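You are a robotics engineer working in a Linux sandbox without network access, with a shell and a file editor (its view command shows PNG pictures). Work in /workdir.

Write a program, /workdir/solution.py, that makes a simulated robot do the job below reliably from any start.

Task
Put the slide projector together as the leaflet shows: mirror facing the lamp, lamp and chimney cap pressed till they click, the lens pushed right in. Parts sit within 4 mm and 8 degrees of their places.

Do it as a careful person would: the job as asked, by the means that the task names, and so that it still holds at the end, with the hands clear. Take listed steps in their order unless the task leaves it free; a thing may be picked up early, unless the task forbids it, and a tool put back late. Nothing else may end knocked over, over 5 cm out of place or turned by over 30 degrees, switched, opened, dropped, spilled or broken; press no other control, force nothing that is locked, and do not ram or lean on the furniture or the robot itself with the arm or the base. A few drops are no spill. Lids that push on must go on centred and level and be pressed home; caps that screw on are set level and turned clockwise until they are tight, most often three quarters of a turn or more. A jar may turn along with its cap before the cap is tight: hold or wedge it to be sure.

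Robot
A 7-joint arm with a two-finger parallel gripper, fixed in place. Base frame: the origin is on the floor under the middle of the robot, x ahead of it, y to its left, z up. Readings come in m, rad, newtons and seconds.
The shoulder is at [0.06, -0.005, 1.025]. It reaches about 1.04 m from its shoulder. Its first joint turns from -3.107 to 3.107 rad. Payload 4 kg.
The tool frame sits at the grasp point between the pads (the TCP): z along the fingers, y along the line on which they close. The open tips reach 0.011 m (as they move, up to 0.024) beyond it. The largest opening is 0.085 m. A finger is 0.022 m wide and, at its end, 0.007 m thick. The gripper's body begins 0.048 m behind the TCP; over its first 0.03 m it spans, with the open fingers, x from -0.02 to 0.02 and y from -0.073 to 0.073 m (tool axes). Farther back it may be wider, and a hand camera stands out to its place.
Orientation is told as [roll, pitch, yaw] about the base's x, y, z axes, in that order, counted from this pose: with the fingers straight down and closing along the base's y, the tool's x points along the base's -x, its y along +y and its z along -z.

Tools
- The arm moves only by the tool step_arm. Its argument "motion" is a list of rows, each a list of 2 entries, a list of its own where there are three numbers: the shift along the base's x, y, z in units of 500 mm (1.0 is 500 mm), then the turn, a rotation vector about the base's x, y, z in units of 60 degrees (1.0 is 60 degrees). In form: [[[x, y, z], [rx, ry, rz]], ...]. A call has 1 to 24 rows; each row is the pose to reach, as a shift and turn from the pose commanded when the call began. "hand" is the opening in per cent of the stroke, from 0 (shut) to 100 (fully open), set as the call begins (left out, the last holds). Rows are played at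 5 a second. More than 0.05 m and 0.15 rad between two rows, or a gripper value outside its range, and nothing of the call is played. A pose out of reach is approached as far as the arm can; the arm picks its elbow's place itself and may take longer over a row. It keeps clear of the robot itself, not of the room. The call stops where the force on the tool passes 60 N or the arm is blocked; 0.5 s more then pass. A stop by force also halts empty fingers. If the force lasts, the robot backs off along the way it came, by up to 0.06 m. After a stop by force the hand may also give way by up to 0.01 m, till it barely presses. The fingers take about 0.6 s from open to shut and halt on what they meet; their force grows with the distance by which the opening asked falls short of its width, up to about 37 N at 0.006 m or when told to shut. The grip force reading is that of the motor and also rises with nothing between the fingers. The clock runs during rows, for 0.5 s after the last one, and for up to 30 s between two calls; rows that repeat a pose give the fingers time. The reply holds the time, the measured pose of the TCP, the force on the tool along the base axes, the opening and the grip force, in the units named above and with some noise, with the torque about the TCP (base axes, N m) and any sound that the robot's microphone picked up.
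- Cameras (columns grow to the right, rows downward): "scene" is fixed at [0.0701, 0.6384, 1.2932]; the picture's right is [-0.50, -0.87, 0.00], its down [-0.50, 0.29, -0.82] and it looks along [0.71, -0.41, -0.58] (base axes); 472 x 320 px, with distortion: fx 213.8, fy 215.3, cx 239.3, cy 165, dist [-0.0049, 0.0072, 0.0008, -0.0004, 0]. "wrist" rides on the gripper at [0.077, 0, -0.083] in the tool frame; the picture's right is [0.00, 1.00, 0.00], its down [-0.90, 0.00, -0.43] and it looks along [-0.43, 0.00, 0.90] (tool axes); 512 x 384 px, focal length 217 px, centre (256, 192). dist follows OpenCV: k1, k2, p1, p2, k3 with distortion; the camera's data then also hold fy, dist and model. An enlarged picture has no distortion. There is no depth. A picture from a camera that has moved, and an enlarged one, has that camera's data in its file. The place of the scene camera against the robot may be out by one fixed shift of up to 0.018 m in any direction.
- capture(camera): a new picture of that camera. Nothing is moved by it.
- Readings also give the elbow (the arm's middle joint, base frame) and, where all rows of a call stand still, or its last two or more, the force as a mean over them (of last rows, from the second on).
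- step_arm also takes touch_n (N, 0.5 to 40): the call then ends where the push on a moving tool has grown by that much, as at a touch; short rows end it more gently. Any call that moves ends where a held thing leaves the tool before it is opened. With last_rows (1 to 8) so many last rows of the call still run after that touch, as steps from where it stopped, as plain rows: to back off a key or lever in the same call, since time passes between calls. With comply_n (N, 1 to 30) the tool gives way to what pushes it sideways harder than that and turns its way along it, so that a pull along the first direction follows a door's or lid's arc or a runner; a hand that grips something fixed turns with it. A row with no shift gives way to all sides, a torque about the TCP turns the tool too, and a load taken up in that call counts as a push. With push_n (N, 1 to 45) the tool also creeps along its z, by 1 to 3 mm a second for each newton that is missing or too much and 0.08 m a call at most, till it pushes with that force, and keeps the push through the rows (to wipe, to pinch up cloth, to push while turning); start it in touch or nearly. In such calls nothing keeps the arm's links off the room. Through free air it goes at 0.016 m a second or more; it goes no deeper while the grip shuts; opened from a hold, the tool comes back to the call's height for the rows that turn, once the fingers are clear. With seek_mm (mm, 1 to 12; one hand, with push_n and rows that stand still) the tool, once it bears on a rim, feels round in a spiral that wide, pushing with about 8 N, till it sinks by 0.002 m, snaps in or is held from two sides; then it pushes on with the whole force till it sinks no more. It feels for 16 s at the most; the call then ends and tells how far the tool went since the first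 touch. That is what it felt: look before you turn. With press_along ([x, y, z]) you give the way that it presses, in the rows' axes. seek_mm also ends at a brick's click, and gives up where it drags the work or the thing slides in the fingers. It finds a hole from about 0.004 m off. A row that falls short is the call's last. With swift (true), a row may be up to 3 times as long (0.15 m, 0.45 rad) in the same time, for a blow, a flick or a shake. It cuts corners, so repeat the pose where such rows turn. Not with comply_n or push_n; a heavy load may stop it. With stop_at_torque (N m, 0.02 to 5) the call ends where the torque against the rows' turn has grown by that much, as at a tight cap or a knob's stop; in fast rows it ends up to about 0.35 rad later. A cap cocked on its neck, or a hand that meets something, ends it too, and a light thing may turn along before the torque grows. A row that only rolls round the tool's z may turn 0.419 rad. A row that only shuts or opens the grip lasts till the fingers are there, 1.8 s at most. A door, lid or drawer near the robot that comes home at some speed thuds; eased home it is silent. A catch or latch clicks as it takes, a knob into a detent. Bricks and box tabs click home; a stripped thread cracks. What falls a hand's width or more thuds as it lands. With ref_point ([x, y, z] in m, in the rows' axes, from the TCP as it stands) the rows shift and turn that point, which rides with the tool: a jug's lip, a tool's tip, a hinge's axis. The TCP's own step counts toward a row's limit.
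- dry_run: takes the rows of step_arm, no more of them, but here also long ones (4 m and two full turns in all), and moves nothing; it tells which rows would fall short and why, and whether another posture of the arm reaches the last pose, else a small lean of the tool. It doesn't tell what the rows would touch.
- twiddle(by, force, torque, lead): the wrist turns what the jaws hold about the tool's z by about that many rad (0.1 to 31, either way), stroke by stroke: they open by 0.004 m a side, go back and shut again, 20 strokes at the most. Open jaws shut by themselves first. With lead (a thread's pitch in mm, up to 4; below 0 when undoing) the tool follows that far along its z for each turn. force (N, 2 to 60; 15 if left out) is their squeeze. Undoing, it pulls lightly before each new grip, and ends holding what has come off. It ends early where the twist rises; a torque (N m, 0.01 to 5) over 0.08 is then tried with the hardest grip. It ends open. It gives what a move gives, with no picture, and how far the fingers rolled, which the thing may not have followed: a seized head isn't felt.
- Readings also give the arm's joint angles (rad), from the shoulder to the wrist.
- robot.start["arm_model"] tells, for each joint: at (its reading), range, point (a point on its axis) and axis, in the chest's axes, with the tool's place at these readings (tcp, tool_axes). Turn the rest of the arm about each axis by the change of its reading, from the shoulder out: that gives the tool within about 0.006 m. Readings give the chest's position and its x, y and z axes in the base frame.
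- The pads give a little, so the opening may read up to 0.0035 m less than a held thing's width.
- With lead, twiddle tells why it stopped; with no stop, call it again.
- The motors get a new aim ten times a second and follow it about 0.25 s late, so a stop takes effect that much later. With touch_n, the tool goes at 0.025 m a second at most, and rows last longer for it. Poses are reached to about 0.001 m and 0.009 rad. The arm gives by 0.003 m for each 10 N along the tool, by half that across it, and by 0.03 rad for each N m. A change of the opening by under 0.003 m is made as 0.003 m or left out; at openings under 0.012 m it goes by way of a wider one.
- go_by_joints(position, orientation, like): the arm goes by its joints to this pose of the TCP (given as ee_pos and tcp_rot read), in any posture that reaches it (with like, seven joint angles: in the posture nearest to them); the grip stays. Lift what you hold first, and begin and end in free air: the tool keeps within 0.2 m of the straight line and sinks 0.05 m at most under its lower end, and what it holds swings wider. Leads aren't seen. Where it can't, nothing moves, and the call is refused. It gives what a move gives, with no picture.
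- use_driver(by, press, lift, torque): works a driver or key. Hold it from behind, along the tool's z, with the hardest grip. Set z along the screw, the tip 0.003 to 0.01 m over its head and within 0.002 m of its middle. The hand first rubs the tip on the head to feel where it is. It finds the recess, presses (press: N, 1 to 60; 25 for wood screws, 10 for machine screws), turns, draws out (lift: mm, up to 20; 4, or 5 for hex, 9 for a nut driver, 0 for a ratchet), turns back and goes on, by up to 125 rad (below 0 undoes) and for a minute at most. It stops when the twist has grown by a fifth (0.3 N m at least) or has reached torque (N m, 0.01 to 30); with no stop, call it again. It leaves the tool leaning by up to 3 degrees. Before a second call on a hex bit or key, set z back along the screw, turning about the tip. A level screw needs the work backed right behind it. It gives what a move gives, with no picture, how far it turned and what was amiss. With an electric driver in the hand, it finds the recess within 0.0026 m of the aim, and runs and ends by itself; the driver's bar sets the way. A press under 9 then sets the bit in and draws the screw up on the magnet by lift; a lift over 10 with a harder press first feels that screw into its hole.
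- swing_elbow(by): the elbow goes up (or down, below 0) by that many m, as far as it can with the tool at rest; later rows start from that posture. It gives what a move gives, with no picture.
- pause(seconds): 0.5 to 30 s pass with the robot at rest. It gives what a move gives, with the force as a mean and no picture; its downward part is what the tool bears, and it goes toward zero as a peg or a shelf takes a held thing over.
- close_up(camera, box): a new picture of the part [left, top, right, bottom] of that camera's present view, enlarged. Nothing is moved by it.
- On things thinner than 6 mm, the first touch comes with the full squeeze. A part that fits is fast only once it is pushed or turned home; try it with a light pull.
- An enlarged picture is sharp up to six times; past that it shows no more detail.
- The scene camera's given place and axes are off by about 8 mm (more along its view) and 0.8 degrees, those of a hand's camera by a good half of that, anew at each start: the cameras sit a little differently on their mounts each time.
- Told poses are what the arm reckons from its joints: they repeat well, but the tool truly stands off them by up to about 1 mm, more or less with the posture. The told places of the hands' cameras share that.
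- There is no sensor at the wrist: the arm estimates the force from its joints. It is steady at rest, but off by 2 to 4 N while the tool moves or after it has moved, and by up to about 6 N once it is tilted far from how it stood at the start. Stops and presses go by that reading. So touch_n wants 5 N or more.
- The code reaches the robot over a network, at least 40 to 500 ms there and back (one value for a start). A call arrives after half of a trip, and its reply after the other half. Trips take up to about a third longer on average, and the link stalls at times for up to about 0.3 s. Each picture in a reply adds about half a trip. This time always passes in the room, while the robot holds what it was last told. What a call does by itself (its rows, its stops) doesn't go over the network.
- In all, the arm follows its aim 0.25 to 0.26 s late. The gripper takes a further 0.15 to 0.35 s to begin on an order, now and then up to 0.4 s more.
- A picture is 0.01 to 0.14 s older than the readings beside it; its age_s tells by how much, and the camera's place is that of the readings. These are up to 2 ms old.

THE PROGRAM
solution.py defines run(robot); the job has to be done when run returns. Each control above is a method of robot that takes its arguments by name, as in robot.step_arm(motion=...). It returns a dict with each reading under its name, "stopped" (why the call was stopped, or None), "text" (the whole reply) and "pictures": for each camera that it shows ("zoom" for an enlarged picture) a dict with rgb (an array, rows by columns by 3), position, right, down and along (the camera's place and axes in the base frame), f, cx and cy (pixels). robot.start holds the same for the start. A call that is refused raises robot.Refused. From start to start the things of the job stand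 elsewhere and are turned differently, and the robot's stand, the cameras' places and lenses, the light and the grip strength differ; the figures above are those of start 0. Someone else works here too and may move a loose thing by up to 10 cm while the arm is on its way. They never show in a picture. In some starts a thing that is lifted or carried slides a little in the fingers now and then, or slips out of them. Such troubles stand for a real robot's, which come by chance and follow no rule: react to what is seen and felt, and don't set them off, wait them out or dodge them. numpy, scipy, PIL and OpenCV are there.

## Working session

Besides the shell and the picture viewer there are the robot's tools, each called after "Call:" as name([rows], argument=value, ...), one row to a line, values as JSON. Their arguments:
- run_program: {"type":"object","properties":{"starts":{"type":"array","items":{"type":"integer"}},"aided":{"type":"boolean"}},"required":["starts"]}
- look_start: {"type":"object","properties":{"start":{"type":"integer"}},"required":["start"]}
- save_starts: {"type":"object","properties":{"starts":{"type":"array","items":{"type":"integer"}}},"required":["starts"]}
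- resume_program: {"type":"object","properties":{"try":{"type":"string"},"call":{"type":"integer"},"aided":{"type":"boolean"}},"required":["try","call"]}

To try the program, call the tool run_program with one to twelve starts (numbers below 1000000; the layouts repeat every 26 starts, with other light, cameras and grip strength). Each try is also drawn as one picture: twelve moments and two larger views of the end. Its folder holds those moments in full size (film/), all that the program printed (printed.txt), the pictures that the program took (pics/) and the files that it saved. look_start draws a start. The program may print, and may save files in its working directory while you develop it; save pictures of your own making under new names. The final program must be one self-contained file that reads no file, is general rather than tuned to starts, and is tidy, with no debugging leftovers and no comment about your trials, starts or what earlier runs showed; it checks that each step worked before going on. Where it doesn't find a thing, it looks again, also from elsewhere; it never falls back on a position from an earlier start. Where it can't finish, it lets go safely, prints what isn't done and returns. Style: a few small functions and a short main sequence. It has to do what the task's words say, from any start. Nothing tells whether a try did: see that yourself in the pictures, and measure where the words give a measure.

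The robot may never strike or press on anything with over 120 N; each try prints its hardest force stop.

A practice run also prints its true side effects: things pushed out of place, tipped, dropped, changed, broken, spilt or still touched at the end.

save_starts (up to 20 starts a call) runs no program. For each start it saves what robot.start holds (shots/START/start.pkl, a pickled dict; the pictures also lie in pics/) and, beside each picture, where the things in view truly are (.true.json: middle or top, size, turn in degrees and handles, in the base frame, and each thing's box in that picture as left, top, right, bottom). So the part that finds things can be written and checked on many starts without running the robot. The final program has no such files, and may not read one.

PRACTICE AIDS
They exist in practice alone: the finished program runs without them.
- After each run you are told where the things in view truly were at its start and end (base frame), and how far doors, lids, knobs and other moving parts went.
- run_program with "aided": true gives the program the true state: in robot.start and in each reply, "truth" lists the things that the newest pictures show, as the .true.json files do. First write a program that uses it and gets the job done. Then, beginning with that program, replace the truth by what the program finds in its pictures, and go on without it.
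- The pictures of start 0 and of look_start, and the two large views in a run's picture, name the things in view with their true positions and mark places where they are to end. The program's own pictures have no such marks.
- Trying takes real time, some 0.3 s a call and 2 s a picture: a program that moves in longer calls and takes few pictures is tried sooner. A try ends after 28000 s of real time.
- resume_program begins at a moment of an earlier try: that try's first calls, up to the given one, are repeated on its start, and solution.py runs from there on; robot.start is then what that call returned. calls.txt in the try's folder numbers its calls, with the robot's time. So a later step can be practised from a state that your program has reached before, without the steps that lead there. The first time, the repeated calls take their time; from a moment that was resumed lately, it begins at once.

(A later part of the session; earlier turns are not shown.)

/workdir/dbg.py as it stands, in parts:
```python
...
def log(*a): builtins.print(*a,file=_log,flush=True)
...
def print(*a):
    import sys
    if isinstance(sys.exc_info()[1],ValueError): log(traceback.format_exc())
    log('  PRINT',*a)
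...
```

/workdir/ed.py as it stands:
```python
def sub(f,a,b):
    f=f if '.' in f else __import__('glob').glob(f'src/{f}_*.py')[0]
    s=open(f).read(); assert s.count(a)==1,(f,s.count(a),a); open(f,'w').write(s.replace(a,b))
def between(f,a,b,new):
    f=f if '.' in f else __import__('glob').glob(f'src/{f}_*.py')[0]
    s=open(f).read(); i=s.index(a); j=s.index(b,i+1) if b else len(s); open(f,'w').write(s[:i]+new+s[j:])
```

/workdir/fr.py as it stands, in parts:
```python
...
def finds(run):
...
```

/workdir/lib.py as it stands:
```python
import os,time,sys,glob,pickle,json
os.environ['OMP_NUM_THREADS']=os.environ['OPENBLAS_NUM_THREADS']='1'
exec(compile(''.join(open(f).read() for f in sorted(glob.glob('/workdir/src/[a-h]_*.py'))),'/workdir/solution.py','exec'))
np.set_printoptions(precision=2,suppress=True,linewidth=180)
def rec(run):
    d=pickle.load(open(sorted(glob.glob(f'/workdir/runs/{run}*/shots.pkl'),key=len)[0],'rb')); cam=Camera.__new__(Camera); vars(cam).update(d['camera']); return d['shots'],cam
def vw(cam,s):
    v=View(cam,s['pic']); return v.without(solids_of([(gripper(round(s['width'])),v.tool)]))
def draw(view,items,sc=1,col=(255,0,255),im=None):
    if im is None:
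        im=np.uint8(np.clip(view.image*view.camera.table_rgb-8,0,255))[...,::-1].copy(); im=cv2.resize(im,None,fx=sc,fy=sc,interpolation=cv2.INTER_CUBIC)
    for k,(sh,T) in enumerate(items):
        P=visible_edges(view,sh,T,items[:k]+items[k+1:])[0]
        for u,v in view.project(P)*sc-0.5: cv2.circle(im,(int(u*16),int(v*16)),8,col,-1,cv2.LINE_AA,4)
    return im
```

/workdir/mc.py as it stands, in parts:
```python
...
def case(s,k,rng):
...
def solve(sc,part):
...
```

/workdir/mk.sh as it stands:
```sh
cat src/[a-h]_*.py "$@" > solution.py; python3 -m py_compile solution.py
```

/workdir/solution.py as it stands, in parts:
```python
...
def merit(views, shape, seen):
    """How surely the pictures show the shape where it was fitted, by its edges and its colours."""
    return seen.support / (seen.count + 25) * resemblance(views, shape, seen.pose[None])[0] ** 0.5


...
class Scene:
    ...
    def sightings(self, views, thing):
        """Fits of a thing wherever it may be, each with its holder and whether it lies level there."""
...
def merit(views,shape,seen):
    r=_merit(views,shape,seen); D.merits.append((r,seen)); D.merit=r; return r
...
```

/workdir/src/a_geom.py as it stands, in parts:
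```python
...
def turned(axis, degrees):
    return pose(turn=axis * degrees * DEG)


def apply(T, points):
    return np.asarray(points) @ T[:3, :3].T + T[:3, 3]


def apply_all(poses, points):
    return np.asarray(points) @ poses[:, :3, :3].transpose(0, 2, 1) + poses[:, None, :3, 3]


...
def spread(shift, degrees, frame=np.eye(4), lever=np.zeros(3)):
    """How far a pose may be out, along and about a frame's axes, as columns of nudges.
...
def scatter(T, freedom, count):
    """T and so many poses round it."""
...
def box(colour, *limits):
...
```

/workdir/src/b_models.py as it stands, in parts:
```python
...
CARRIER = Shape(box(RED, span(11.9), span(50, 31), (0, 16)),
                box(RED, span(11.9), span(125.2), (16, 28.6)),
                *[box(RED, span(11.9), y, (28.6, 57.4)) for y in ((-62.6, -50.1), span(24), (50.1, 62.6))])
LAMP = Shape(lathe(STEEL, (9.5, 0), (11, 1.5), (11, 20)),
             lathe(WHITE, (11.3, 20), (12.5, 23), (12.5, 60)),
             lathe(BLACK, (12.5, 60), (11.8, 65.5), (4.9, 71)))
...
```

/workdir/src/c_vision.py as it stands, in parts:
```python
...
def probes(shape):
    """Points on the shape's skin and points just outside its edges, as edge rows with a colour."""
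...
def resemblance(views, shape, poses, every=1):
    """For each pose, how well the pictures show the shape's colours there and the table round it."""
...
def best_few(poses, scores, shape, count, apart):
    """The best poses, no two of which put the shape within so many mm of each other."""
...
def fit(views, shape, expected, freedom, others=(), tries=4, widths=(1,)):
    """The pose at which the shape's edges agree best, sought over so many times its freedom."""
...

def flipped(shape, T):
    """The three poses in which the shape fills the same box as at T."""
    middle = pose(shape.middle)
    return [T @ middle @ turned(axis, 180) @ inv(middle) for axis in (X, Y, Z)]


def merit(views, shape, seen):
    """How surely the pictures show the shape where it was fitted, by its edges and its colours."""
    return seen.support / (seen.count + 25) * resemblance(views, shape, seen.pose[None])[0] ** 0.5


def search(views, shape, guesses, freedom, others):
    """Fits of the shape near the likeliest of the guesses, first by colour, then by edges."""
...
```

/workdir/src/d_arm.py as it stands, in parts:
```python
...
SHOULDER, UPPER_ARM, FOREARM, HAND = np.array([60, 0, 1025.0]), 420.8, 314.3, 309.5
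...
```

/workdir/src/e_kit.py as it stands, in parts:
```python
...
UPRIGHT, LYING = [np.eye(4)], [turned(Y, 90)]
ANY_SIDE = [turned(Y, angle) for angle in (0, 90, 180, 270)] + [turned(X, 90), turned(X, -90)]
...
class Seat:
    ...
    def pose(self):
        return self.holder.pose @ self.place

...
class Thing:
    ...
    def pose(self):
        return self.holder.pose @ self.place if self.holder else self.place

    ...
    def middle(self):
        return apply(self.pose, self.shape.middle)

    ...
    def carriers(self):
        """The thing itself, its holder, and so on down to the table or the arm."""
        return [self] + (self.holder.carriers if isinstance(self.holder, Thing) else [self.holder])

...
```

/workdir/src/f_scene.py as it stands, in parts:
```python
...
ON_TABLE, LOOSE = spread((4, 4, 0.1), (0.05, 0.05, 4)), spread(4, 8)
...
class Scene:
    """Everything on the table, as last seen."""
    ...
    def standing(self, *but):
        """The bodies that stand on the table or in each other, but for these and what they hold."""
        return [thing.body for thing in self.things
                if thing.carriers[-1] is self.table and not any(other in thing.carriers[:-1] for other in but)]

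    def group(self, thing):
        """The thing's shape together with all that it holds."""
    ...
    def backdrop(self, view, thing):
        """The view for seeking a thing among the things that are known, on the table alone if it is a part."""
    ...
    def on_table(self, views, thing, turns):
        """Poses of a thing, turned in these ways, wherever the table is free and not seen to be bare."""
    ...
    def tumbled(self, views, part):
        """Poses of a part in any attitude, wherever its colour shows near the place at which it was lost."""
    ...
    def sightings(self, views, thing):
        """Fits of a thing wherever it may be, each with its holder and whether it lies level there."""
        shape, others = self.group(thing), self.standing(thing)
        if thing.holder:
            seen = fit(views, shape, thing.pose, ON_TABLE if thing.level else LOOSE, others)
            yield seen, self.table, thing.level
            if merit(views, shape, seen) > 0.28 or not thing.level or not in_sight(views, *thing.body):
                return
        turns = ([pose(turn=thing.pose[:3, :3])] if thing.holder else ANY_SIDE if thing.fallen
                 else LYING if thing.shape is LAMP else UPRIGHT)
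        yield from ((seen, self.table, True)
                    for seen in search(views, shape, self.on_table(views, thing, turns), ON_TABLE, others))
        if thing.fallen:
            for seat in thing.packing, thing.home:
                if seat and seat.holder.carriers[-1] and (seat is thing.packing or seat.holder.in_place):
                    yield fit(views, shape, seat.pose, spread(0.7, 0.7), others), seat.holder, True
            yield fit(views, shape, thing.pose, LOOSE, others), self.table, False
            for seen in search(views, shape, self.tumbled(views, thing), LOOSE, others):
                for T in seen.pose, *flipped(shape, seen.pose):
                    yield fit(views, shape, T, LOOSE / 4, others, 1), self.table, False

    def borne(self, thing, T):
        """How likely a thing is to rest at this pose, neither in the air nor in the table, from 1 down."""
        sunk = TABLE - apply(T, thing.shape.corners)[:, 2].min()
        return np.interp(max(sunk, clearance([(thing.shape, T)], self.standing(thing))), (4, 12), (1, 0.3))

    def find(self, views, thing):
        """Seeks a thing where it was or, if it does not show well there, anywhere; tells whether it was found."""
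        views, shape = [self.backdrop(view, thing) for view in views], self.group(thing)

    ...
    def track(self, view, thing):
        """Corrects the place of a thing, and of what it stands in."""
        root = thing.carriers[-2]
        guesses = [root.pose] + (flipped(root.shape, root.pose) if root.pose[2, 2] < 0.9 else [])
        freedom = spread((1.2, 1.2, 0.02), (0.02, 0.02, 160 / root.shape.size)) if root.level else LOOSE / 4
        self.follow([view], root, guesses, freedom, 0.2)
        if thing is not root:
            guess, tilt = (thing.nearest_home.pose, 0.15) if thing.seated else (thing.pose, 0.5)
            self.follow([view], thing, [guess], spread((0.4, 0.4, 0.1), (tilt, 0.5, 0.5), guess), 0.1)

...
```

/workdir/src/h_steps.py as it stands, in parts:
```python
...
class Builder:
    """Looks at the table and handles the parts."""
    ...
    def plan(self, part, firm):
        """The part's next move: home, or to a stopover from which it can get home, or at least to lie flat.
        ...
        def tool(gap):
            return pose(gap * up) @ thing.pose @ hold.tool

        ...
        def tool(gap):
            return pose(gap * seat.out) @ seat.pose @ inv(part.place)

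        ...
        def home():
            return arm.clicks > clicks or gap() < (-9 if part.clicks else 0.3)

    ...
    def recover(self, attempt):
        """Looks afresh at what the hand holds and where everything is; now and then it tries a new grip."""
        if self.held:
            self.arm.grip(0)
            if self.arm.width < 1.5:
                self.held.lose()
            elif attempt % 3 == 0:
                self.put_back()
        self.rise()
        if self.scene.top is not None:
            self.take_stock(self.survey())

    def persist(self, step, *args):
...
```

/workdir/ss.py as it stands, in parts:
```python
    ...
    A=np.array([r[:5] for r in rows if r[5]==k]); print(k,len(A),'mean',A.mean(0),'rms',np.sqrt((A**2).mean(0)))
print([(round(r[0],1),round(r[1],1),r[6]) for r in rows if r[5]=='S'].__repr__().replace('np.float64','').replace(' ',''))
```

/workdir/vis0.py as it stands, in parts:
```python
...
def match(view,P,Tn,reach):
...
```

```bash
cd /workdir && (timeout 500 python3 mc.py 1 12 'mirror' 'first slide' lamp > o1.txt &  timeout 500 python3 mc.py 1 12 'rear condenser' lens 'chimney cap' hood > o2.txt; wait; cat o1.txt o2.txt); cat t7.py drop3.py
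```

```text
mirror 1 of 12 61 s ['1:L9 r779 g48'] {' 49T 49b': 8, ' 49b': 2, ' NONE': 1, ' 49T 49o 49b': 1}
first slide 0 of 12 35 s [] {' 50T 50s 3s': 4, ' 50T 50s': 4, ' 50s': 4}
lamp 0 of 12 10 s [] {' 25b': 10, ' 25T 25b': 2}
rear condenser 0 of 12 67 s [] {' 49T 49b': 9, ' 49b': 1, ' 49T 49o 49b': 1, ' 49o 49b': 1}
lens 0 of 12 32 s [] {' 40b': 11, ' 40s 40b': 1}
chimney cap 0 of 12 71 s [] {' 48h': 7, ' 48T 48h': 4, ' 48T 48T 48T 48h': 1}
hood 7 of 12 63 s ['0:L21 r803 g39', '1:L4 r610 g1', '4:L11 r907 g128', '5:L7 r727 g76', '6:L23 r780 g1', '7:L13 r813 g121', '8:L9 r941 g67'] {' NONE': 7, ' 40b': 2, ' 40T 40b': 2, ' 80T 80b': 1}
from fr import *
# lists all the sightings of one recorded search: t7.py RUN name call
run,name,call=sys.argv[1],sys.argv[2],int(sys.argv[3])
for n,c,h,mk in finds(run):
    if n==name and c==call:
        sc,views,th,tr=mk(); print([(t['centre'],t['yaw'],t['tilt']) for t in tr])
        vs,shape=[sc.backdrop(v,th) for v in views],sc.group(th); out=[]
        for seen,holder,level in sc.sightings(vs,th):
            m=apply(seen.pose,shape.middle)
            out.append((merit(vs,shape,seen),seen.agreement,m.round(),np.degrees(np.arccos(seen.pose[2,2].clip(-1,1))).round(),round(apply(seen.pose,shape.corners)[:,2].min()-TABLE,1),getattr(holder,'name',level)))
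        for o in sorted(out,key=lambda o:-o[0])[:12]: print('%.2f %.2f'%o[:2],*o[2:])

# ======== practice: lay carrier and slides flat on purpose
_pick=Builder.pick; _dropped=set()
def _dpick(self,part,hold):
    _pick(self,part,hold); arm=self.arm
    if part.name in _dropped or part.name not in WHICH: return
    _dropped.add(part.name)
    spot=self.scene.free_spots(part)[D.rng.integers(2)]
    T=facing(spot+(D.rng.uniform(90,150))*Z,D.rng.uniform(5,25),D.rng.uniform(110,250))
    if part.shape is CAP: T=facing(spot*(1,1,1)+130*Z+40*X,80,180)
    self.fly(above(T,self.load,self.scene.standing())); self.travel(T); arm.grip(arm.width+20)
    log(f'  DROP {part.name}'); arm.move(raised(arm.aim,40)); raise Trouble('test drop')
Builder.pick=_dpick
WHICH=('slide carrier','chimney cap')
def _run(robot):
    b=Builder(robot); D.rng=np.random.default_rng(int(abs(b.arm.pose[:3,3].sum())*1000)); b.persist(b.get_bearings); bad=[]
    for part in [p for p in b.scene.parts if p.name in ('hood','slide carrier',*WHICH)]:
        if getattr(part.home.holder,'name','') in bad: continue
        try: b.persist(b.install,part)
        except Trouble:
            bad.append(part.name); log('  FAILED',part.name)
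            if b.held: b.arm.grip(85)
            if part.holder is not b.scene.table: b.scene.parts.remove(part)
    builtins.print('failed',bad); b.rise()
ATTEMPTS=4
```

```bash
cd /workdir && cat > t32.py <<'E'
import sys; sys.argv=['mc.py','1','12']
from mc import *
k=[p.name for p in Scene().parts].index('hood')
for i in range(12):
    rng=np.random.default_rng([1,k,i]); s=int(rng.integers(26)); sc,part=case(s,k,rng); T=part.pose
    print(i,s,T[2,:3].round(),round(norm((part.middle-SHOULDER)[:2])),solve(sc,part))
E
timeout 500 python3 t32.py; for r in 039_start80 039_start84 042_start158; do grep -A60 "left the tool" runs/$r/log.txt | grep "find hood" | head -2 | cut -c1-110; done; python3 t7.py 044_start172 'slide carrier' 279
```

```text
0 21 [ 0. -1.  0.] 803  NONE
1 4 [-0.  0. -1.] 610  NONE
2 24 [0. 0. 1.] 830  80T 80b
3 17 [0. 0. 1.] 817  40b
4 11 [-0.  0. -1.] 907  NONE
5 7 [-0.  0. -1.] 727  NONE
6 23 [-0.  0. -1.] 780  NONE
7 13 [-0.  0. -1.] 813  NONE
8 9 [ 0. -1.  0.] 941  NONE
9 25 [ 0. -1.  0.] 854  40T 40b
10 22 [ 0. -1.  0.] 847  40T 40b
11 16 [0. 1. 0.] 680  40b
    find hood 1 True 0.45 level err [-0.3  0.  -0.5] yaw -0.5 tilt 0.1/0 19.4s
    find hood 1 True 0.14 level err [ -1.1  -1.2 -19.3] yaw 0.7 tilt 90.1/72 18.2s
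    find hood 1 True 0.45 level err [-0.7  0.2 -0.2] yaw -0.2 tilt 0.1/0 16.1s
[([0.673, -0.207, 0.755], -104.0, 69)]
0.43 0.61 [ 674. -206.  754.] 68.0 -1.6 False
0.43 0.61 [ 674. -206.  754.] 70.0 -0.9 False
0.42 0.60 [ 674. -206.  754.] 72.0 -0.0 False
0.42 0.59 [ 674. -206.  754.] 72.0 0.0 False
0.31 0.48 [ 674. -206.  754.] 68.0 -6.1 False
0.30 0.48 [ 674. -206.  754.] 70.0 -5.1 False
0.30 0.47 [ 674. -206.  754.] 73.0 -4.0 False
0.29 0.46 [ 674. -206.  755.] 73.0 -3.7 False
0.27 0.39 [ 674. -205.  756.] 86.0 7.4 False
0.23 0.35 [ 674. -206.  746.] 90.0 0.2 True
0.22 0.34 [ 674. -206.  746.] 90.0 -0.0 True
0.22 0.35 [ 674. -205.  756.] 86.0 6.9 False
```

```bash
cd /workdir && grep "find slide carrier" runs/044_start172/log.txt | cut -c1-100; sed -n 706,712p runs/044_start172/log.txt | cut -c1-150; cat fr.py; cat > t33.py <<'E'
from fr import *
for n,c,h,mk in finds('044_start172'):
    if n=='slide carrier' and c>270:
        sc,views,th,tr=mk(); m0=th.middle.round(); t0=time.time(); r=sc.find(views,th); print(c,len(views),m0,r,th.middle.round(),th.level,round(time.time()-t0))
E
python3 t33.py
```

```text
    find slide carrier 1 False 0.13   28.8s
    find slide carrier 1 False 0.11   31.9s
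    find slide carrier 1 False 0.13   30.8s
    find slide carrier 1 False 0.12   31.3s
  PRINT Trouble: the slide block is not where it was
   recover
  #259 560.5s 2 hand=0.0 [698.   23.4 934.1] [  0.  -0. -60.] F [ 0.3  0.5 -1.2] w 12.1 J [-0.1  0.9 -0.3  0.8  0.3  1.4  1.9]
  #260 564.4s 17 [ 678.3 -223.6  868.7] [  0.  -0. 179.] F [ 0.2 -0.7  0.6] w 0.0 J [-0.3  1.   0.1  0.8 -0.1  1.3  0.4] stopped in row 16: the held t
  !! TROUBLE the arm stopped: stopped in row 16: the held thing left the tool; the commanded pose is now the measured one
  PRINT Trouble: the arm stopped: stopped in row 16: the held thing left the tool; the commanded pose is now the measured one
   recover
# replays recorded finds: from fr import *
from lib import *
import lib
TN={'base':'projector base','leaflet':'projector leaflet','hood':'lamp hood','lamp':'projector lamp','mirror':'lamp mirror','lens':'projection lens','rear condenser':'condenser lens','front condenser':'condenser lens','first slide':'mountain slide','second slide':'mountain slide'}
def finds(run):
    d=pickle.load(open(f'runs/{run}/shots.pkl','rb')); cam=Camera.__new__(Camera); vars(cam).update(d['camera']); S={s['call']:s for s in d['shots']}
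    for f in d['finds']:
        def make(f=f):
            cam.mount,cam.table_rgb=f['mount'],f['rgb']; sc=Scene(); sc.top=f['top']; P={t.name:t for t in sc.things}; P['table']=sc.table; P['arm']=SimpleNamespace(pose=pose((0,0,3000))); P[None]=None
            for n,(h,place,level,last,clicked) in f['state'].items(): t=P[n]; t.holder,t.place,t.level,t.clicked=P[h],(pose(last-t.shape.middle) if h is None and last is not None else place),level,clicked
            views=[]
            for c,bits in f['views']:
                v=View(cam,S[c]['pic']); v.clear=np.unpackbits(bits).reshape(v.clear.shape); views.append(v)
            truth=[t for c,_ in f['views'] for t in S[c]['truth'] if t['name']==TN.get(f['name'],f['name'])]
            return sc,views,P[f['name']],list({tuple(t['centre']):t for t in truth}.values())
        yield f['name'],f['call'],f['state'][f['name']][0],make
279 7 [ 709. -225.  853.] True [ 674. -206.  754.] False 23
297 7 [ 709. -225.  853.] True [ 674. -206.  754.] False 23
315 7 [ 709. -225.  853.] True [ 674. -206.  754.] False 22
333 7 [ 709. -225.  853.] True [ 674. -206.  754.] False 23
```

```bash
cd /workdir && cat > t33.py <<'E'
from fr import *
for n,c,h,mk in finds('044_start172'):
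    if n=='slide carrier' and c==279:
        sc,views,th,tr=mk(); print({t.name:getattr(t.holder,'name',t.holder and 'T') for t in sc.things})
        sc.find(views,th); T=th.pose; sc,views,th,tr=mk(); vs=[sc.backdrop(v,th) for v in views]
        for k in range(6):
            probes.cache_clear(); print(resemblance(vs,CARRIER,T[None]).round(2),end=' ')
        ims=[draw(v,[(CARRIER,T)]) for v in vs[4:]]
        ims=[np.uint8(im*(0.4+0.6*v.clear[...,None])) for im,v in zip(ims,vs[4:])]
        cv2.imwrite('m1.png',np.hstack(ims))
E
python3 t33.py; sed -n 713,740p runs/044_start172/log.txt | grep -v "^  #" | cut -c1-120
```

```text
{'base': 'T', 'leaflet': 'T', 'slide block': 'T', 'optics block': 'T', 'lamp': 'base', 'mirror': 'base', 'rear condenser': 'base', 'front condenser': 'base', 'heat filter': 'base', 'hood': 'base', 'chimney cap': 'hood', 'slide carrier': None, 'first slide': 'slide block', 'second slide': 'slide block', 'lens': 'slide block'}
[0.54] [0.51] [0.46] [0.43] [0.53] [0.49]    survey
   /survey 
    find base 0 True 0.38 level err [1.3 0.8 0.1] yaw -0.3 tilt 0.0/0 1.0s
    find leaflet 0 True 0.38 level  0.4s
    find slide block 0 True 0.34 level err [ 1.5  0.8 -4.4] yaw 0.1 tilt 0.2/0 0.5s
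    find optics block 0 True 0.30 level err [ 0.6  0.9 -0.5] yaw 0.0 tilt 0.1/0 0.3s
    find slide carrier 1 False 0.13   28.8s
  !! TROUBLE the slide carrier is not in sight
  PRINT Trouble: the slide carrier is not in sight
```

View /workdir/m1.png

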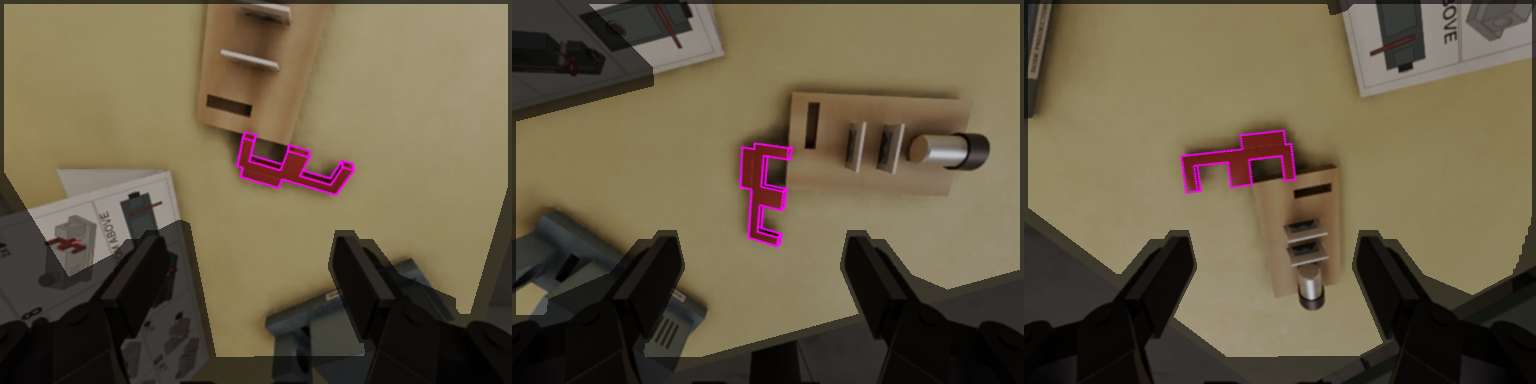

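```bash
cd /workdir && ls runs/044_start172 | head -20; cat src/[a-h]_*.py > /tmp/now.py; diff /tmp/now.py solution.py | grep -c '^[<>]'; cat > t33.py <<'E'
from fr import *
import lib
for n,c,h,mk in finds('044_start172'):
    if n=='slide carrier' and c==279:
        for k in range(7):
            probes.cache_clear(); sc,views,th,tr=mk(); vs=[sc.backdrop(v,th) for v in views]
            out=[(round(merit(vs,CARRIER,s),2),lv) for s,ho,lv in sc.sightings(vs,th)]
            print(len(probes(CARRIER)[0]),len(probes(CARRIER)[1]),max(m for m,l in out if l),max(m for m,l in out if not l),flush=True)
E
python3 t33.py
```

```text
calls.txt
film
film.png
log.txt
pics
printed.txt
shots.pkl
solution.py
177
162 179 0.23 0.43
158 178 0.23 0.2
156 177 0.21 0.43
160 177 0.22 0.44
165 180 0.22 0.4
159 179 0.22 0.43
162 173 0.08 0.12
```

```bash
cd /workdir && cat > t34.py <<'E'
from fr import *
for n,c,h,mk in finds('044_start172'):
    if n=='slide carrier' and c==279:
        sc,views,th,tr=mk(); sc.find(views,th); T=th.pose; sc,views,th,tr=mk(); vs=[sc.backdrop(v,th) for v in views]
        G=sc.on_table(vs,th,ANY_SIDE); print(len(G)); C=CARRIER.corners
        d=norm(apply_all(G,C)-apply(T,C),axis=-1).max(1); near=np.argsort(d)[:20]; print(d[near][[0,-1]])
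        for k in range(14):
            probes.cache_clear(); r=np.concatenate([resemblance(vs,CARRIER,p,7) for p in np.array_split(G,len(G)//4000+1)]); o=np.argsort(-r)[:1500]
            r1=resemblance(vs,CARRIER,G[o]); b=list(best_few(G[o],r1,CARRIER,8,25))
            print('true',resemblance(vs,CARRIER,T[None],7).round(2),resemblance(vs,CARRIER,T[None]).round(2),'near',r[near].max().round(2),'cut',r[o[-1]].round(2),'best',r1.max().round(2),[int(norm(apply(B,C)-apply(T,C),axis=-1).max()) for B in b],flush=True)
E
python3 t34.py
```

```text
600480
[24.32 28.7 ]
true [0.57] [0.54] near 0.57 cut 0.29 best 0.41 [25, 72, 166, 126, 117, 56, 181, 98]
true [0.55] [0.51] near 0.44 cut 0.29 best 0.35 [25, 78, 108, 89, 73, 143, 167, 70]
true [0.51] [0.46] near 0.41 cut 0.31 best 0.36 [190, 139, 195, 131, 82, 73, 176, 189]
true [0.28] [0.43] near 0.33 cut 0.29 best 0.35 [190, 69, 76, 131, 93, 195, 147, 182]
true [0.56] [0.53] near 0.47 cut 0.33 best 0.42 [139, 25, 131, 135, 194, 93, 203, 190]
true [0.53] [0.49] near 0.43 cut 0.33 best 0.37 [25, 92, 88, 190, 135, 83, 107, 93]
true [0.7] [0.55] near 0.44 cut 0.31 best 0.43 [187, 194, 130, 190, 29, 189, 197, 198]
true [0.62] [0.5] near 0.43 cut 0.33 best 0.39 [25, 190, 194, 72, 163, 190, 185, 28]
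true [0.47] [0.48] near 0.35 cut 0.33 best 0.38 [137, 143, 72, 115, 134, 139, 181, 29]
true [0.49] [0.54] near 0.34 cut 0.32 best 0.41 [76, 194, 108, 178, 25, 71, 93, 202]
true [0.32] [0.46] near 0.31 cut 0.3 best 0.38 [184, 76, 194, 194, 187, 189, 198, 78]
true [0.59] [0.48] near 0.42 cut 0.32 best 0.38 [190, 187, 25, 76, 188, 195, 189, 187]
true [0.52] [0.49] near 0.37 cut 0.3 best 0.39 [131, 135, 200, 191, 198, 25, 185, 107]
true [0.57] [0.51] near 0.46 cut 0.29 best 0.39 [25, 135, 190, 28, 126, 185, 65, 67]
```

```bash
cd /workdir && cat t6.py; cat > e30.py <<'E'
from ed import *
between('f','        turns = ([pose(turn=thing.pose','    def borne(','''        turns = ([pose(turn=thing.pose[:3, :3])] if thing.holder else ANY_SIDE if thing.fallen
                 else LYING if thing.shape is LAMP else UPRIGHT)
        level = list(search(views, shape, self.on_table(views, thing, turns), ON_TABLE, others))
        yield from ((seen, self.table, True) for seen in level)
        if thing.fallen:
            for seat in thing.packing, thing.home:
                if seat and seat.holder.carriers[-1] and (seat is thing.packing or seat.holder.in_place):
                    yield fit(views, shape, seat.pose, spread(0.7, 0.7), others), seat.holder, True
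            yield from ((seen, self.table, False) for seen in self.leanings(views, thing, level))

    def leanings(self, views, part, level):
        """Fits of a fallen part that need not lie level, in the end round the best of these and the level ones."""
        shape, others = self.group(part), self.standing(part)
        found = [fit(views, shape, part.pose, LOOSE, others)]
        for seen in search(views, shape, self.tumbled(views, part), LOOSE, others):
            found += [fit(views, shape, T, LOOSE / 4, others, 1) for T in flips(shape, seen.pose)]
        best = max(level + found, key=lambda seen: merit(views, shape, seen))
        near = np.concatenate([scatter(T, 2.5 * LOOSE, 4000) for T in flips(shape, best.pose)])
        return [*found, *search(views, shape, near, LOOSE / 2, others)]

''')
between('c','def flipped(','def merit(','''def flips(shape, T):
    """T, and the three other poses in which the shape fills the same box."""
    middle = pose(shape.middle)
    return [T] + [T @ middle @ turned(axis, 180) @ inv(middle) for axis in (X, Y, Z)]


''')
sub('f','[root.pose] + (flipped(root.shape, root.pose) if root.pose[2, 2] < 0.9 else [])','flips(root.shape, root.pose) if root.pose[2, 2] < 0.9 else [root.pose]')
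sub('h','''        if self.scene.top is not None:
''','''        if self.scene.top is not None:
            probes.cache_clear()
''')
E
python3 e30.py; sed -i 's/range(7)/range(14)/' t33.py; time python3 t33.py
```

```text
from fr import *
# replays the recorded searches for lost parts
for run in sys.argv[1:]:
    seen=set(); o=''
    for n,c,h,mk in finds(run):
        if h is not None or c<30 or n=='leaflet' or n in seen: continue
        sc,views,th,tr=mk(); seen.add(n)
        if not th.home: continue
        t0=time.time(); _m=lib.merit; log=[]
        def mm(v,sh,s): r=_m(v,sh,s); log.append(r); return r
        lib.merit=mm; r=sc.find(views,th); lib.merit=_m
        o+=f' {n[:3]}{n.split()[-1][:3]}#{c}:{log[-1]:.2f}'
        if r and tr:
            m=apply(th.pose,th.shape.middle); t=min(tr,key=lambda t:norm(np.array(t['centre'])*1e3-m)); e=norm(np.array(t['centre'])*1e3-m); tl=np.degrees(np.arccos(min(1,th.pose[2,2])))
            if e>2.5 or (abs(tl-t['tilt'])>4 and n!='lens'): o+=f"(e{e:.0f} t{tl:.0f}/{t['tilt']} {getattr(th.holder,'name',th.level)})"
        elif not r: o+='(NONE)'
    print(run,o,flush=True)
162 179 0.23 0.43
155 176 0.21 0.41
156 183 0.21 0.42
162 177 0.07 0.3
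160 177 0.22 0.45
156 174 0.23 0.44
164 181 0.09 0.11
159 176 0.23 0.43
162 176 0.21 0.41
155 180 0.19 0.43
161 182 0.21 0.41
163 185 0.23 0.43
169 180 0.21 0.42
160 181 0.23 0.45
real	6m35.049s
user	6m31.209s
sys	0m1.827s
```

```bash
cd /workdir && cat > t35.py <<'E'
from fr import *
class FakeArm: pose=np.eye(4); width=85
for n,c,h,mk in finds('044_start172'):
    if n=='slide carrier' and c==279:
        sc,views,part,tr=mk(); print(sc.find(views,part),part.level)
        b=Builder.__new__(Builder); b.scene=sc; b.arm=FakeArm(); b.whim=0
        for rep in range(5):
            t0=time.time(); p=b.plan(part,True) or b.plan(part,False)
            if not p: print('NONE'); break
            print(p.hold.width,p.hold.cost,p.hold.tool[:3,2],getattr(p.seat.holder,'name','T'),p.seat.pose[2,:3].round(),round(p.cost,1),round(time.time()-t0))
            part.holder,part.place,part.level=p.seat.holder,p.seat.place,True
            if part.holder is part.home.holder: break
E
python3 t35.py; sed -e "s/^WHICH=.*/WHICH=('slide carrier',)/" -e "s/^ATTEMPTS=4/ATTEMPTS=5/" drop3.py > drop4.py; sh mk.sh dbg.py drop4.py; awk 'length>120' src/*.py
```

```text
True False
41.4 2.85 [ 0.71  0.71 -0.  ] T [ 0. -1.  0.] 20.3 4
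12 0.0 [ 0.    0.26 -0.97] base [-0.  0.  1.] 3.3 0
```

Call:
run_program(starts=[1,5,9,14,17,20], aided=true)

```text
start 1: the program ran to its end; ended at 361 s after 140 calls; force stops 0; side effects: none; picture: runs/045_start1/film.png
truly, at the start (base frame, m): projector base middle [0.676, 0.098, 0.782], turned 21.0 degrees; lamp mirror middle [0.496, 0.372, 0.779], turned -88.0 degrees; condenser lens middle [0.494, 0.41, 0.779], turned -88.0 degrees; heat filter middle [0.498, 0.296, 0.779], turned -88.0 degrees; condenser lens middle [0.497, 0.334, 0.779], turned -88.0 degrees; lamp hood middle [0.837, 0.453, 0.785], turned -104.0 degrees; slide carrier middle [0.612, -0.06, 0.773], turned -68.0 degrees; mountain slide middle [0.639, -0.098, 0.769], turned -68.0 degrees; mountain slide middle [0.653, -0.133, 0.769], turned -68.0 degrees; projection lens middle [0.674, -0.187, 0.781], turned -68.0 degrees; projector lamp middle [0.64, 0.228, 0.752], turned 83.0 degrees; chimney cap middle [0.814, -0.126, 0.751], turned 76.0 degrees; optics block middle [0.497, 0.338, 0.75], turned -88.0 degrees
truly, at the end (base frame, m): projector base middle [0.655, 0.096, 0.782], turned 21.0 degrees; lamp mirror middle [0.496, 0.372, 0.779], turned -88.0 degrees; condenser lens middle [0.494, 0.41, 0.779], turned -88.0 degrees; heat filter middle [0.498, 0.296, 0.779], turned -88.0 degrees; condenser lens middle [0.497, 0.334, 0.779], turned -88.0 degrees; lamp hood middle [0.622, 0.082, 0.809], turned 21.0 degrees; slide carrier middle [0.729, 0.091, 0.777], turned 22.0 degrees; mountain slide middle [0.638, -0.097, 0.769], turned -68.0 degrees; mountain slide middle [0.652, -0.132, 0.769], turned -68.0 degrees; projection lens middle [0.674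, -0.186, 0.781], turned -68.0 degrees; projector lamp middle [0.64, 0.228, 0.752], turned 83.0 degrees; chimney cap middle [0.814, -0.126, 0.751], turned 76.0 degrees; slide block middle [0.649, -0.125, 0.754], turned -68.0 degrees; optics block middle [0.497, 0.338, 0.75], turned -88.0 degrees
failed []

start 5: the program ran to its end; ended at 348 s after 131 calls; force stops 0; side effects: none; picture: runs/045_start5/film.png
truly, at the start (base frame, m): projector base middle [0.591, -0.012, 0.782], turned 10.0 degrees; lamp mirror middle [0.431, 0.354, 0.779], turned -87.0 degrees; condenser lens middle [0.429, 0.392, 0.779], turned -87.0 degrees; heat filter middle [0.436, 0.278, 0.779], turned -87.0 degrees; condenser lens middle [0.433, 0.316, 0.779], turned -87.0 degrees; lamp hood middle [0.651, 0.403, 0.785], turned -1.0 degrees; slide carrier middle [0.48, -0.203, 0.773], turned -90.0 degrees; mountain slide middle [0.491, -0.249, 0.769], turned -90.0 degrees; mountain slide middle [0.491, -0.287, 0.769], turned -90.0 degrees; projection lens middle [0.49, -0.344, 0.781], turned -90.0 degrees; projector lamp middle [0.551, 0.27, 0.753], turned 65.0 degrees; chimney cap middle [0.706, -0.163, 0.751], turned -97.0 degrees; slide block middle [0.491, -0.278, 0.754], turned -90.0 degrees
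truly, at the end (base frame, m): projector base middle [0.591, -0.013, 0.782], turned 10.0 degrees; lamp mirror middle [0.431, 0.354, 0.779], turned -87.0 degrees; condenser lens middle [0.429, 0.392, 0.779], turned -87.0 degrees; heat filter middle [0.436, 0.278, 0.779], turned -87.0 degrees; condenser lens middle [0.433, 0.316, 0.779], turned -87.0 degrees; lamp hood middle [0.554, -0.019, 0.809], turned 10.0 degrees; slide carrier middle [0.661, -0.031, 0.777], turned 10.0 degrees; mountain slide middle [0.491, -0.248, 0.769], turned -90.0 degrees; mountain slide middle [0.491, -0.286, 0.769], turned -90.0 degrees; projection lens middle [0.49, -0.344, 0.781], turned -90.0 degrees; projector lamp middle [0.551, 0.27, 0.753], turned 65.0 degrees; chimney cap middle [0.706, -0.163, 0.751], turned -97.0 degrees; slide block middle [0.491, -0.278, 0.754], turned -90.0 degrees
failed []

start 9: the program ran to its end; ended at 336 s after 129 calls; force stops 0; side effects: none; picture: runs/045_start9/film.png
truly, at the start (base frame, m): projector base middle [0.685, 0.089, 0.782], turned -166.0 degrees; lamp mirror middle [0.639, 0.383, 0.779], turned -113.0 degrees; condenser lens middle [0.654, 0.418, 0.779], turned -113.0 degrees; heat filter middle [0.609, 0.313, 0.779], turned -113.0 degrees; condenser lens middle [0.624, 0.348, 0.779], turned -113.0 degrees; lamp hood middle [0.828, 0.483, 0.785], turned -149.0 degrees; slide carrier middle [0.593, -0.118, 0.773], turned -78.0 degrees; mountain slide middle [0.613, -0.16, 0.769], turned -78.0 degrees; mountain slide middle [0.621, -0.197, 0.769], turned -78.0 degrees; projection lens middle [0.633, -0.254, 0.781], turned -78.0 degrees; projector lamp middle [0.51, 0.41, 0.752], turned 175.0 degrees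; chimney cap middle [0.793, -0.038, 0.751], turned 103.0 degrees; optics block middle [0.626, 0.352, 0.75], turned -113.0 degrees; slide block middle [0.619, -0.189, 0.754], turned -78.0 degrees
truly, at the end (base frame, m): projector base middle [0.685, 0.089, 0.782], turned -166.0 degrees; lamp mirror middle [0.639, 0.383, 0.779], turned -113.0 degrees; condenser lens middle [0.654, 0.418, 0.779], turned -113.0 degrees; heat filter middle [0.609, 0.313, 0.779], turned -113.0 degrees; condenser lens middle [0.624, 0.348, 0.779], turned -113.0 degrees; lamp hood middle [0.72, 0.097, 0.809], turned -166.0 degrees; slide carrier middle [0.613, 0.104, 0.777], turned -166.0 degrees; mountain slide middle [0.613, -0.16, 0.769], turned -78.0 degrees; mountain slide middle [0.621, -0.197, 0.769], turned -78.0 degrees; projection lens middle [0.633, -0.254, 0.781], turned -78.0 degrees; projector lamp middle [0.51, 0.41, 0.752], turned 175.0 degrees; chimney cap middle [0.793, -0.038, 0.751], turned 103.0 degrees; optics block middle [0.626, 0.352, 0.75], turned -113.0 degrees
failed []

start 14: the program ran to its end; ended at 303 s after 115 calls; force stops 0; side effects: none; picture: runs/045_start14/film.png
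truly, at the start (base frame, m): projector base middle [0.566, 0.15, 0.782], turned -33.0 degrees; lamp mirror middle [0.536, 0.445, 0.779], turned -98.0 degrees; condenser lens middle [0.541, 0.483, 0.779], turned -98.0 degrees; heat filter middle [0.526, 0.37, 0.779], turned -98.0 degrees; condenser lens middle [0.531, 0.407, 0.779], turned -98.0 degrees; lamp hood middle [0.785, 0.461, 0.785], turned -77.0 degrees; slide carrier middle [0.565, -0.186, 0.773], turned -104.0 degrees; mountain slide middle [0.564, -0.232, 0.769], turned -104.0 degrees; mountain slide middle [0.555, -0.269, 0.769], turned -104.0 degrees; projection lens middle [0.541, -0.325, 0.781], turned -104.0 degrees; projector lamp middle [0.422, 0.351, 0.753], turned -134.0 degrees; chimney cap middle [0.506, -0.017, 0.751], turned 97.0 degrees; slide block middle [0.557, -0.261, 0.754], turned -104.0 degrees
truly, at the end (base frame, m): projector base middle [0.622, 0.13, 0.782], turned -34.0 degrees; lamp mirror middle [0.536, 0.445, 0.779], turned -98.0 degrees; condenser lens middle [0.541, 0.483, 0.779], turned -98.0 degrees; heat filter middle [0.526, 0.37, 0.779], turned -98.0 degrees; condenser lens middle [0.531, 0.407, 0.779], turned -98.0 degrees; lamp hood middle [0.552, 0.178, 0.811], turned -34.0 degrees; slide carrier middle [0.66, 0.068, 0.777], turned -34.0 degrees; mountain slide middle [0.564, -0.232, 0.769], turned -104.0 degrees; mountain slide middle [0.555, -0.269, 0.769], turned -104.0 degrees; projection lens middle [0.541, -0.325, 0.781], turned -104.0 degrees; projector lamp middle [0.422, 0.351, 0.753], turned -134.0 degrees; chimney cap middle [0.506, -0.017, 0.751], turned 97.0 degrees; slide block middle [0.557, -0.261, 0.754], turned -104.0 degrees
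failed []

start 17: the program ran to its end; ended at 328 s after 126 calls; force stops 0; side effects: none; picture: runs/045_start17/film.png
truly, at the start (base frame, m): projector base middle [0.668, 0.073, 0.782], turned -13.0 degrees; lamp mirror middle [0.563, 0.426, 0.779], turned -89.0 degrees; condenser lens middle [0.562, 0.464, 0.779], turned -89.0 degrees; heat filter middle [0.564, 0.35, 0.779], turned -89.0 degrees; condenser lens middle [0.563, 0.388, 0.779], turned -89.0 degrees; lamp hood middle [0.829, 0.434, 0.785], turned 62.0 degrees; slide carrier middle [0.494, -0.097, 0.773], turned -94.0 degrees; mountain slide middle [0.502, -0.143, 0.769], turned -94.0 degrees; mountain slide middle [0.5, -0.181, 0.769], turned -94.0 degrees; projection lens middle [0.496, -0.238, 0.781], turned -94.0 degrees; projector lamp middle [0.474, 0.257, 0.753], turned -25.0 degrees; chimney cap middle [0.689, -0.089, 0.751], turned -100.0 degrees; slide block middle [0.5, -0.172, 0.754], turned -94.0 degrees
truly, at the end (base frame, m): projector base middle [0.668, 0.073, 0.782], turned -13.0 degrees; lamp mirror middle [0.563, 0.426, 0.779], turned -89.0 degrees; condenser lens middle [0.562, 0.464, 0.779], turned -89.0 degrees; heat filter middle [0.564, 0.35, 0.779], turned -89.0 degrees; condenser lens middle [0.563, 0.388, 0.779], turned -89.0 degrees; lamp hood middle [0.633, 0.082, 0.809], turned -13.0 degrees; slide carrier middle [0.726, 0.028, 0.777], turned -13.0 degrees; mountain slide middle [0.502, -0.142, 0.769], turned -94.0 degrees; mountain slide middle [0.5, -0.18, 0.769], turned -94.0 degrees; projection lens middle [0.496, -0.238, 0.781], turned -94.0 degrees; projector lamp middle [0.474, 0.257, 0.753], turned -25.0 degrees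; chimney cap middle [0.689, -0.089, 0.751], turned -100.0 degrees; slide block middle [0.5, -0.172, 0.754], turned -94.0 degrees
failed []

start 20: the program ran to its end; ended at 465 s after 188 calls; force stops 0; side effects: none; picture: runs/045_start20/film.png
truly, at the start (base frame, m): projector base middle [0.509, -0.006, 0.782], turned 73.0 degrees; lamp mirror middle [0.462, 0.407, 0.779], turned -65.0 degrees; condenser lens middle [0.446, 0.442, 0.779], turned -65.0 degrees; heat filter middle [0.494, 0.338, 0.779], turned -65.0 degrees; condenser lens middle [0.478, 0.373, 0.779], turned -65.0 degrees; lamp hood middle [0.688, 0.267, 0.785], turned -117.0 degrees; slide carrier middle [0.608, -0.268, 0.773], turned -101.0 degrees; mountain slide middle [0.609, -0.315, 0.769], turned -101.0 degrees; mountain slide middle [0.602, -0.352, 0.769], turned -101.0 degrees; projection lens middle [0.591, -0.408, 0.781], turned -101.0 degrees; projector lamp middle [0.477, 0.198, 0.753], turned -157.0 degrees; chimney cap middle [0.656, -0.054, 0.751], turned -15.0 degrees
truly, at the end (base frame, m): projector base middle [0.507, -0.006, 0.782], turned 73.0 degrees; lamp mirror middle [0.462, 0.407, 0.779], turned -65.0 degrees; condenser lens middle [0.446, 0.442, 0.779], turned -65.0 degrees; heat filter middle [0.494, 0.338, 0.779], turned -65.0 degrees; condenser lens middle [0.478, 0.373, 0.779], turned -65.0 degrees; lamp hood middle [0.496, -0.041, 0.809], turned 73.0 degrees; slide carrier middle [0.556, 0.048, 0.777], turned 73.0 degrees; mountain slide middle [0.61, -0.314, 0.769], turned -101.0 degrees; mountain slide middle [0.602, -0.351, 0.769], turned -101.0 degrees; projector lamp middle [0.477, 0.198, 0.753], turned -157.0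 degrees; chimney cap middle [0.656, -0.054, 0.751], turned -15.0 degrees
failed []
```

```bash
cd /workdir && python3 cm.py 045; for s in 1 5 9 14 17 20; do echo -n "$s: "; grep -E "find slide carrier|plan slide carrier" runs/045_start$s/log.txt | sed -E 's/err \[[^]]*\] yaw \S+//; s/array\([^)]*\), //; s/np.float64//g; s/ +(find|plan) slide carrier//; s/ [0-9.]+s$//' | tr '\n' ';'; echo; done; grep -E "seen (base|hood)|find (base|hood)|==|TROUBLE|DROP" runs/045_start14/log.txt | cut -c1-90 | uniq | sed -n 4,40p
```

```text
## start1 hood: PLAN> hood.53(6,4°)<slid[1.2,-0.2,4.4]err[-1.2,-0.3,0.0]> hood.55(7,4°)<slid[0.8,-0.1,4.4]err[-0.7,-0.6,0.1]>  hood.70(7,0°)<slid[-0.2,1.2,6.3]err[-0.2,-1.1,0.4]> hood.74(7,0°)<slid[-0.0,0.7,6.2]err[-0.4,-0.7,0.5]> slid carr: !!test drop!! slid carr: PLAN- |draw_ PLAN- PLAN> slid.26(0,0°) slid.26(0,0°) slid.26(0,0°) slid.26(0,0°) slid.25(0,0°) slid.24(0,0°)  slid.20(0,0°) slid.18(0,0°) lamp.19(1,0°) lamp.20(1,0°) 1 END 483s
## start14 hood: base.32(13,0°) S112 base.29(3,1°) slid carr:*thud !!row 17: the held thing left the tool!! slid carr: PLAN- PLAN> slid.17(0,0°) slid.17(0,0°)  base.28(1,0°) base.29(0,0°)  END 427s
## start17 hood: PLAN> slid carr: !!test drop!! slid carr: PLAN- PLAN> slid.20(0,0°) slid.21(0,0°) slid.20(0,0°) slid.20(0,0°) slid.16(0,0°) slid.18(0,0°)  1 END 455s
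## start20 hood:<slid[-0.2,-1.4,6.4]err[0.9,1.3,-5.6]> S !!the hood does not go in!! f:lamp+.19 hood: hood.51(4,1°)<slid[0.4,-1.8,3.3]err[0.5,1.5,0.5]> hood.55(4,1°)<slid[0.3,-1.4,3.7]err[1.4,1.1,0.4]> slid carr:*thud !!test drop!! slid carr: PLAN- PLAN> slid.25(1,0°) slid.26(1,0°) slid.25(0,0°) slid.26(0,0°) slid.22(0,0°) slid.21(0,0°)  PLAN- PLAN> slid.28(0,0°) slid.27(0,0°) slid.26(0,0°) slid.25(0,0°) slid.23(0,0°) slid.23(0,0°)  slid.26(1,0°) lamp.25(1,0°) lamp.25(1,0°) 1 slid.50(2,4°) slid.43(2,8°) !!the slide carrier sits askew!! slid carr:<slid[2.9,-1.1,-0.6]err[-3.0,0.9,0.3]>  END 641s
## start5 slid carr: !!test drop!! slid carr: PLAN- PLAN> slid.20(0,0°) slid.21(0,0°) slid.20(0,0°) slid.21(0,0°) slid.20(0,0°) slid.21(0,0°) lamp.24(1,0°) lamp.24(1,0°)  PLAN- PLAN> slid.24(2,0°) slid.24(2,0°) slid.24(0,0°) slid.24(0,0°) slid.20(0,0°) slid.19(0,0°)  S1 END 475s
## start9 hood: PLAN>  1 slid carr:*thud !!test drop!! slid carr: PLAN- PLAN> slid.27(0,0°) slid.27(0,0°) slid.27(0,0°) slid.27(0,0°) slid.23(0,0°) slid.23(0,0°)<slid[-0.1,-1.1,-0.7]err[-2.0,0.9,4.0]><slid[0.3,-1.3,-0.6]err[-1.9,1.1,3.2]> <slid[1.8,-0.6,-1.3]err[-1.0,0.4,3.2]>  END 470s
1:  True (12, 0.0, 'base', (0.4)); 1 True 0.44 level  tilt 90.0/90; True None; True None; False (41.4, 2.85, 'table', (18.87)); True (12, 0.0, 'base', (4.0));
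5:  True (12, 0.0, 'base', (0.19)); 1 True 0.48 level  tilt 90.1/90; True None; False (41.4, 2.35, 'table', (14.12)); True None; False (41.4, 2.85, 'table', (13.61)); True (12, 0.0, 'base', (1.87));
9:  True (12, 0.0, 'base', (0.0)); 1 True 0.37 level  tilt 90.0/90; True None; False (41.4, 2.85, 'table', (14.67)); True (12, 0.0, 'base', (2.43));
14:  True (12, 0.0, 'base', (0.0)); 1 True 0.47 level  tilt 90.0/90; True None; False (41.4, 3.01, 'table', (14.69)); True (12, 0.0, 'base', (1.99));
17:  True (12, 0.0, 'base', (0.29)); 1 True 0.45 level  tilt 89.9/90; True None; False (41.4, 2.85, 'table', (17.26)); True (12, 0.0, 'base', (1.87));
20:  True (12, 0.0, 'base', (0.34)); 1 True 0.43 level  tilt 90.0/90; True None; False (41.4, 2.25, 'table', (14.27)); True None; False (41.4, 2.85, 'table', (14.89)); True (12, 0.0, 'base', (2.27)); 1 True 0.42 base  tilt 12.3/12; True (12, 0.0, 'base', (0.32));
    seen base err [1.6 0.7 0.6] yaw 0.1 tilt 0.1/0 0.5s
    find base 0 True 0.50 level err [1.7 0.6 0.5] yaw 0.2 tilt 0.1/0 0.6s
    find hood 1 True 0.47 level err [ 1.9  0.9 -0.2] yaw -0.3 tilt 0.1/0 2.2s
== hood  (99s real)
    seen hood err [ 1.1  1.3 -0.2] yaw -0.2 tilt 0.1/0 0.3s
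    seen hood err [ 1.1  0.1 -0.2] yaw -0.3 tilt 0.1/0 0.3s
    seen base err [-41.6  26.4   0.5] yaw 1.6 tilt 0.1/0 0.3s
    seen base err [-41.4  26.5   0.5] yaw 1.5 tilt 0.1/0 0.3s
    seen base err [-41.4  26.5   0.5] yaw 1.5 tilt 0.1/0 0.0s
    seen base err [-38.3  28.9   0.5] yaw 0.5 tilt 0.1/0 0.4s
    seen hood err [ 1.7  1.7 -1.7] yaw 0.7 tilt 1.1/3 0.6s
== slide carrier  (196s real)
  !! TROUBLE the arm stopped: stopped in row 17: the held thing left the tool; the command
    find base 0 True 0.28 level err [2.2 1.1 0.6] yaw -0.2 tilt 0.1/0 4.3s
== slide carrier  (287s real)
    seen base err [1.7 2.1 0.6] yaw 0.0 tilt 0.1/0 0.5s
    seen base err [1.7 2.2 0.6] yaw 0.0 tilt 0.1/0 0.5s
    seen base err [1.4 2.1 0.6] yaw -0.3 tilt 0.1/0 0.5s
    seen base err [2.7 1.4 0.6] yaw -0.4 tilt 0.1/0 0.5s
```

```bash
cd /workdir && cat > wf.py <<'E'
import glob,re,sys,numpy as np,collections
good=collections.defaultdict(list); ratio=collections.defaultdict(list)
for f in sorted(sum([glob.glob(f'runs/{r}*/log.txt') for r in sys.argv[1:]],[])):
    L=open(f).read().split('\n'); part='-'; hist=collections.defaultdict(list); bad=[]
    for i,l in enumerate(L):
        if l.startswith('=='): part=l[3:].split('(')[0].strip()
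        m=re.match(r'    seen (base|hood|lamp|chimney cap|optics block|slide block) err \[([^]]*)\]',l); k=re.match(r'      fit (\S+) \[([^]]*)\] (\d+)',L[i-1])
        if m and k:
            e=np.array(m[2].split(),float); a=float(k[1]); n=m[1]; r=a/np.median(hist[n]) if hist[n] else 1
            if np.linalg.norm(e[:2])>6: bad.append(f'{part[:4]}:{n[:5]} e{np.linalg.norm(e[:2]):.0f} a{a} r{r:.2f} n{k[3]}')
            else: good[n].append(a); hist[n].append(a); ratio[n].append(r)
    if bad: print(f[5:-8],len(bad),bad[:2])
for n in good: print(n,len(good[n]),np.percentile(good[n],[0,0.3,1,5,50]).round(2),np.percentile(ratio[n],[0,0.3,1,5]).round(2))
E
python3 wf.py 036 039 040 041 042 044 045
```

```text
045_start14 3 ['hood:base e49 a0.32 r0.44 n191', 'hood:base e49 a0.32 r0.44 n193']
base 3407 [0.25 0.31 0.35 0.41 0.57] [0.39 0.49 0.6  0.69]
optics block 1293 [0.28 0.35 0.37 0.44 0.57] [0.64 0.67 0.77 0.85]
lamp 379 [0.36 0.39 0.41 0.46 0.58] [0.7  0.74 0.76 0.85]
hood 1055 [0.29 0.35 0.38 0.44 0.59] [0.51 0.55 0.6  0.68]
slide block 1283 [0.32 0.35 0.37 0.41 0.54] [0.64 0.67 0.7  0.78]
chimney cap 650 [0.22 0.35 0.4  0.45 0.65] [0.72 0.76 0.8  0.88]
```

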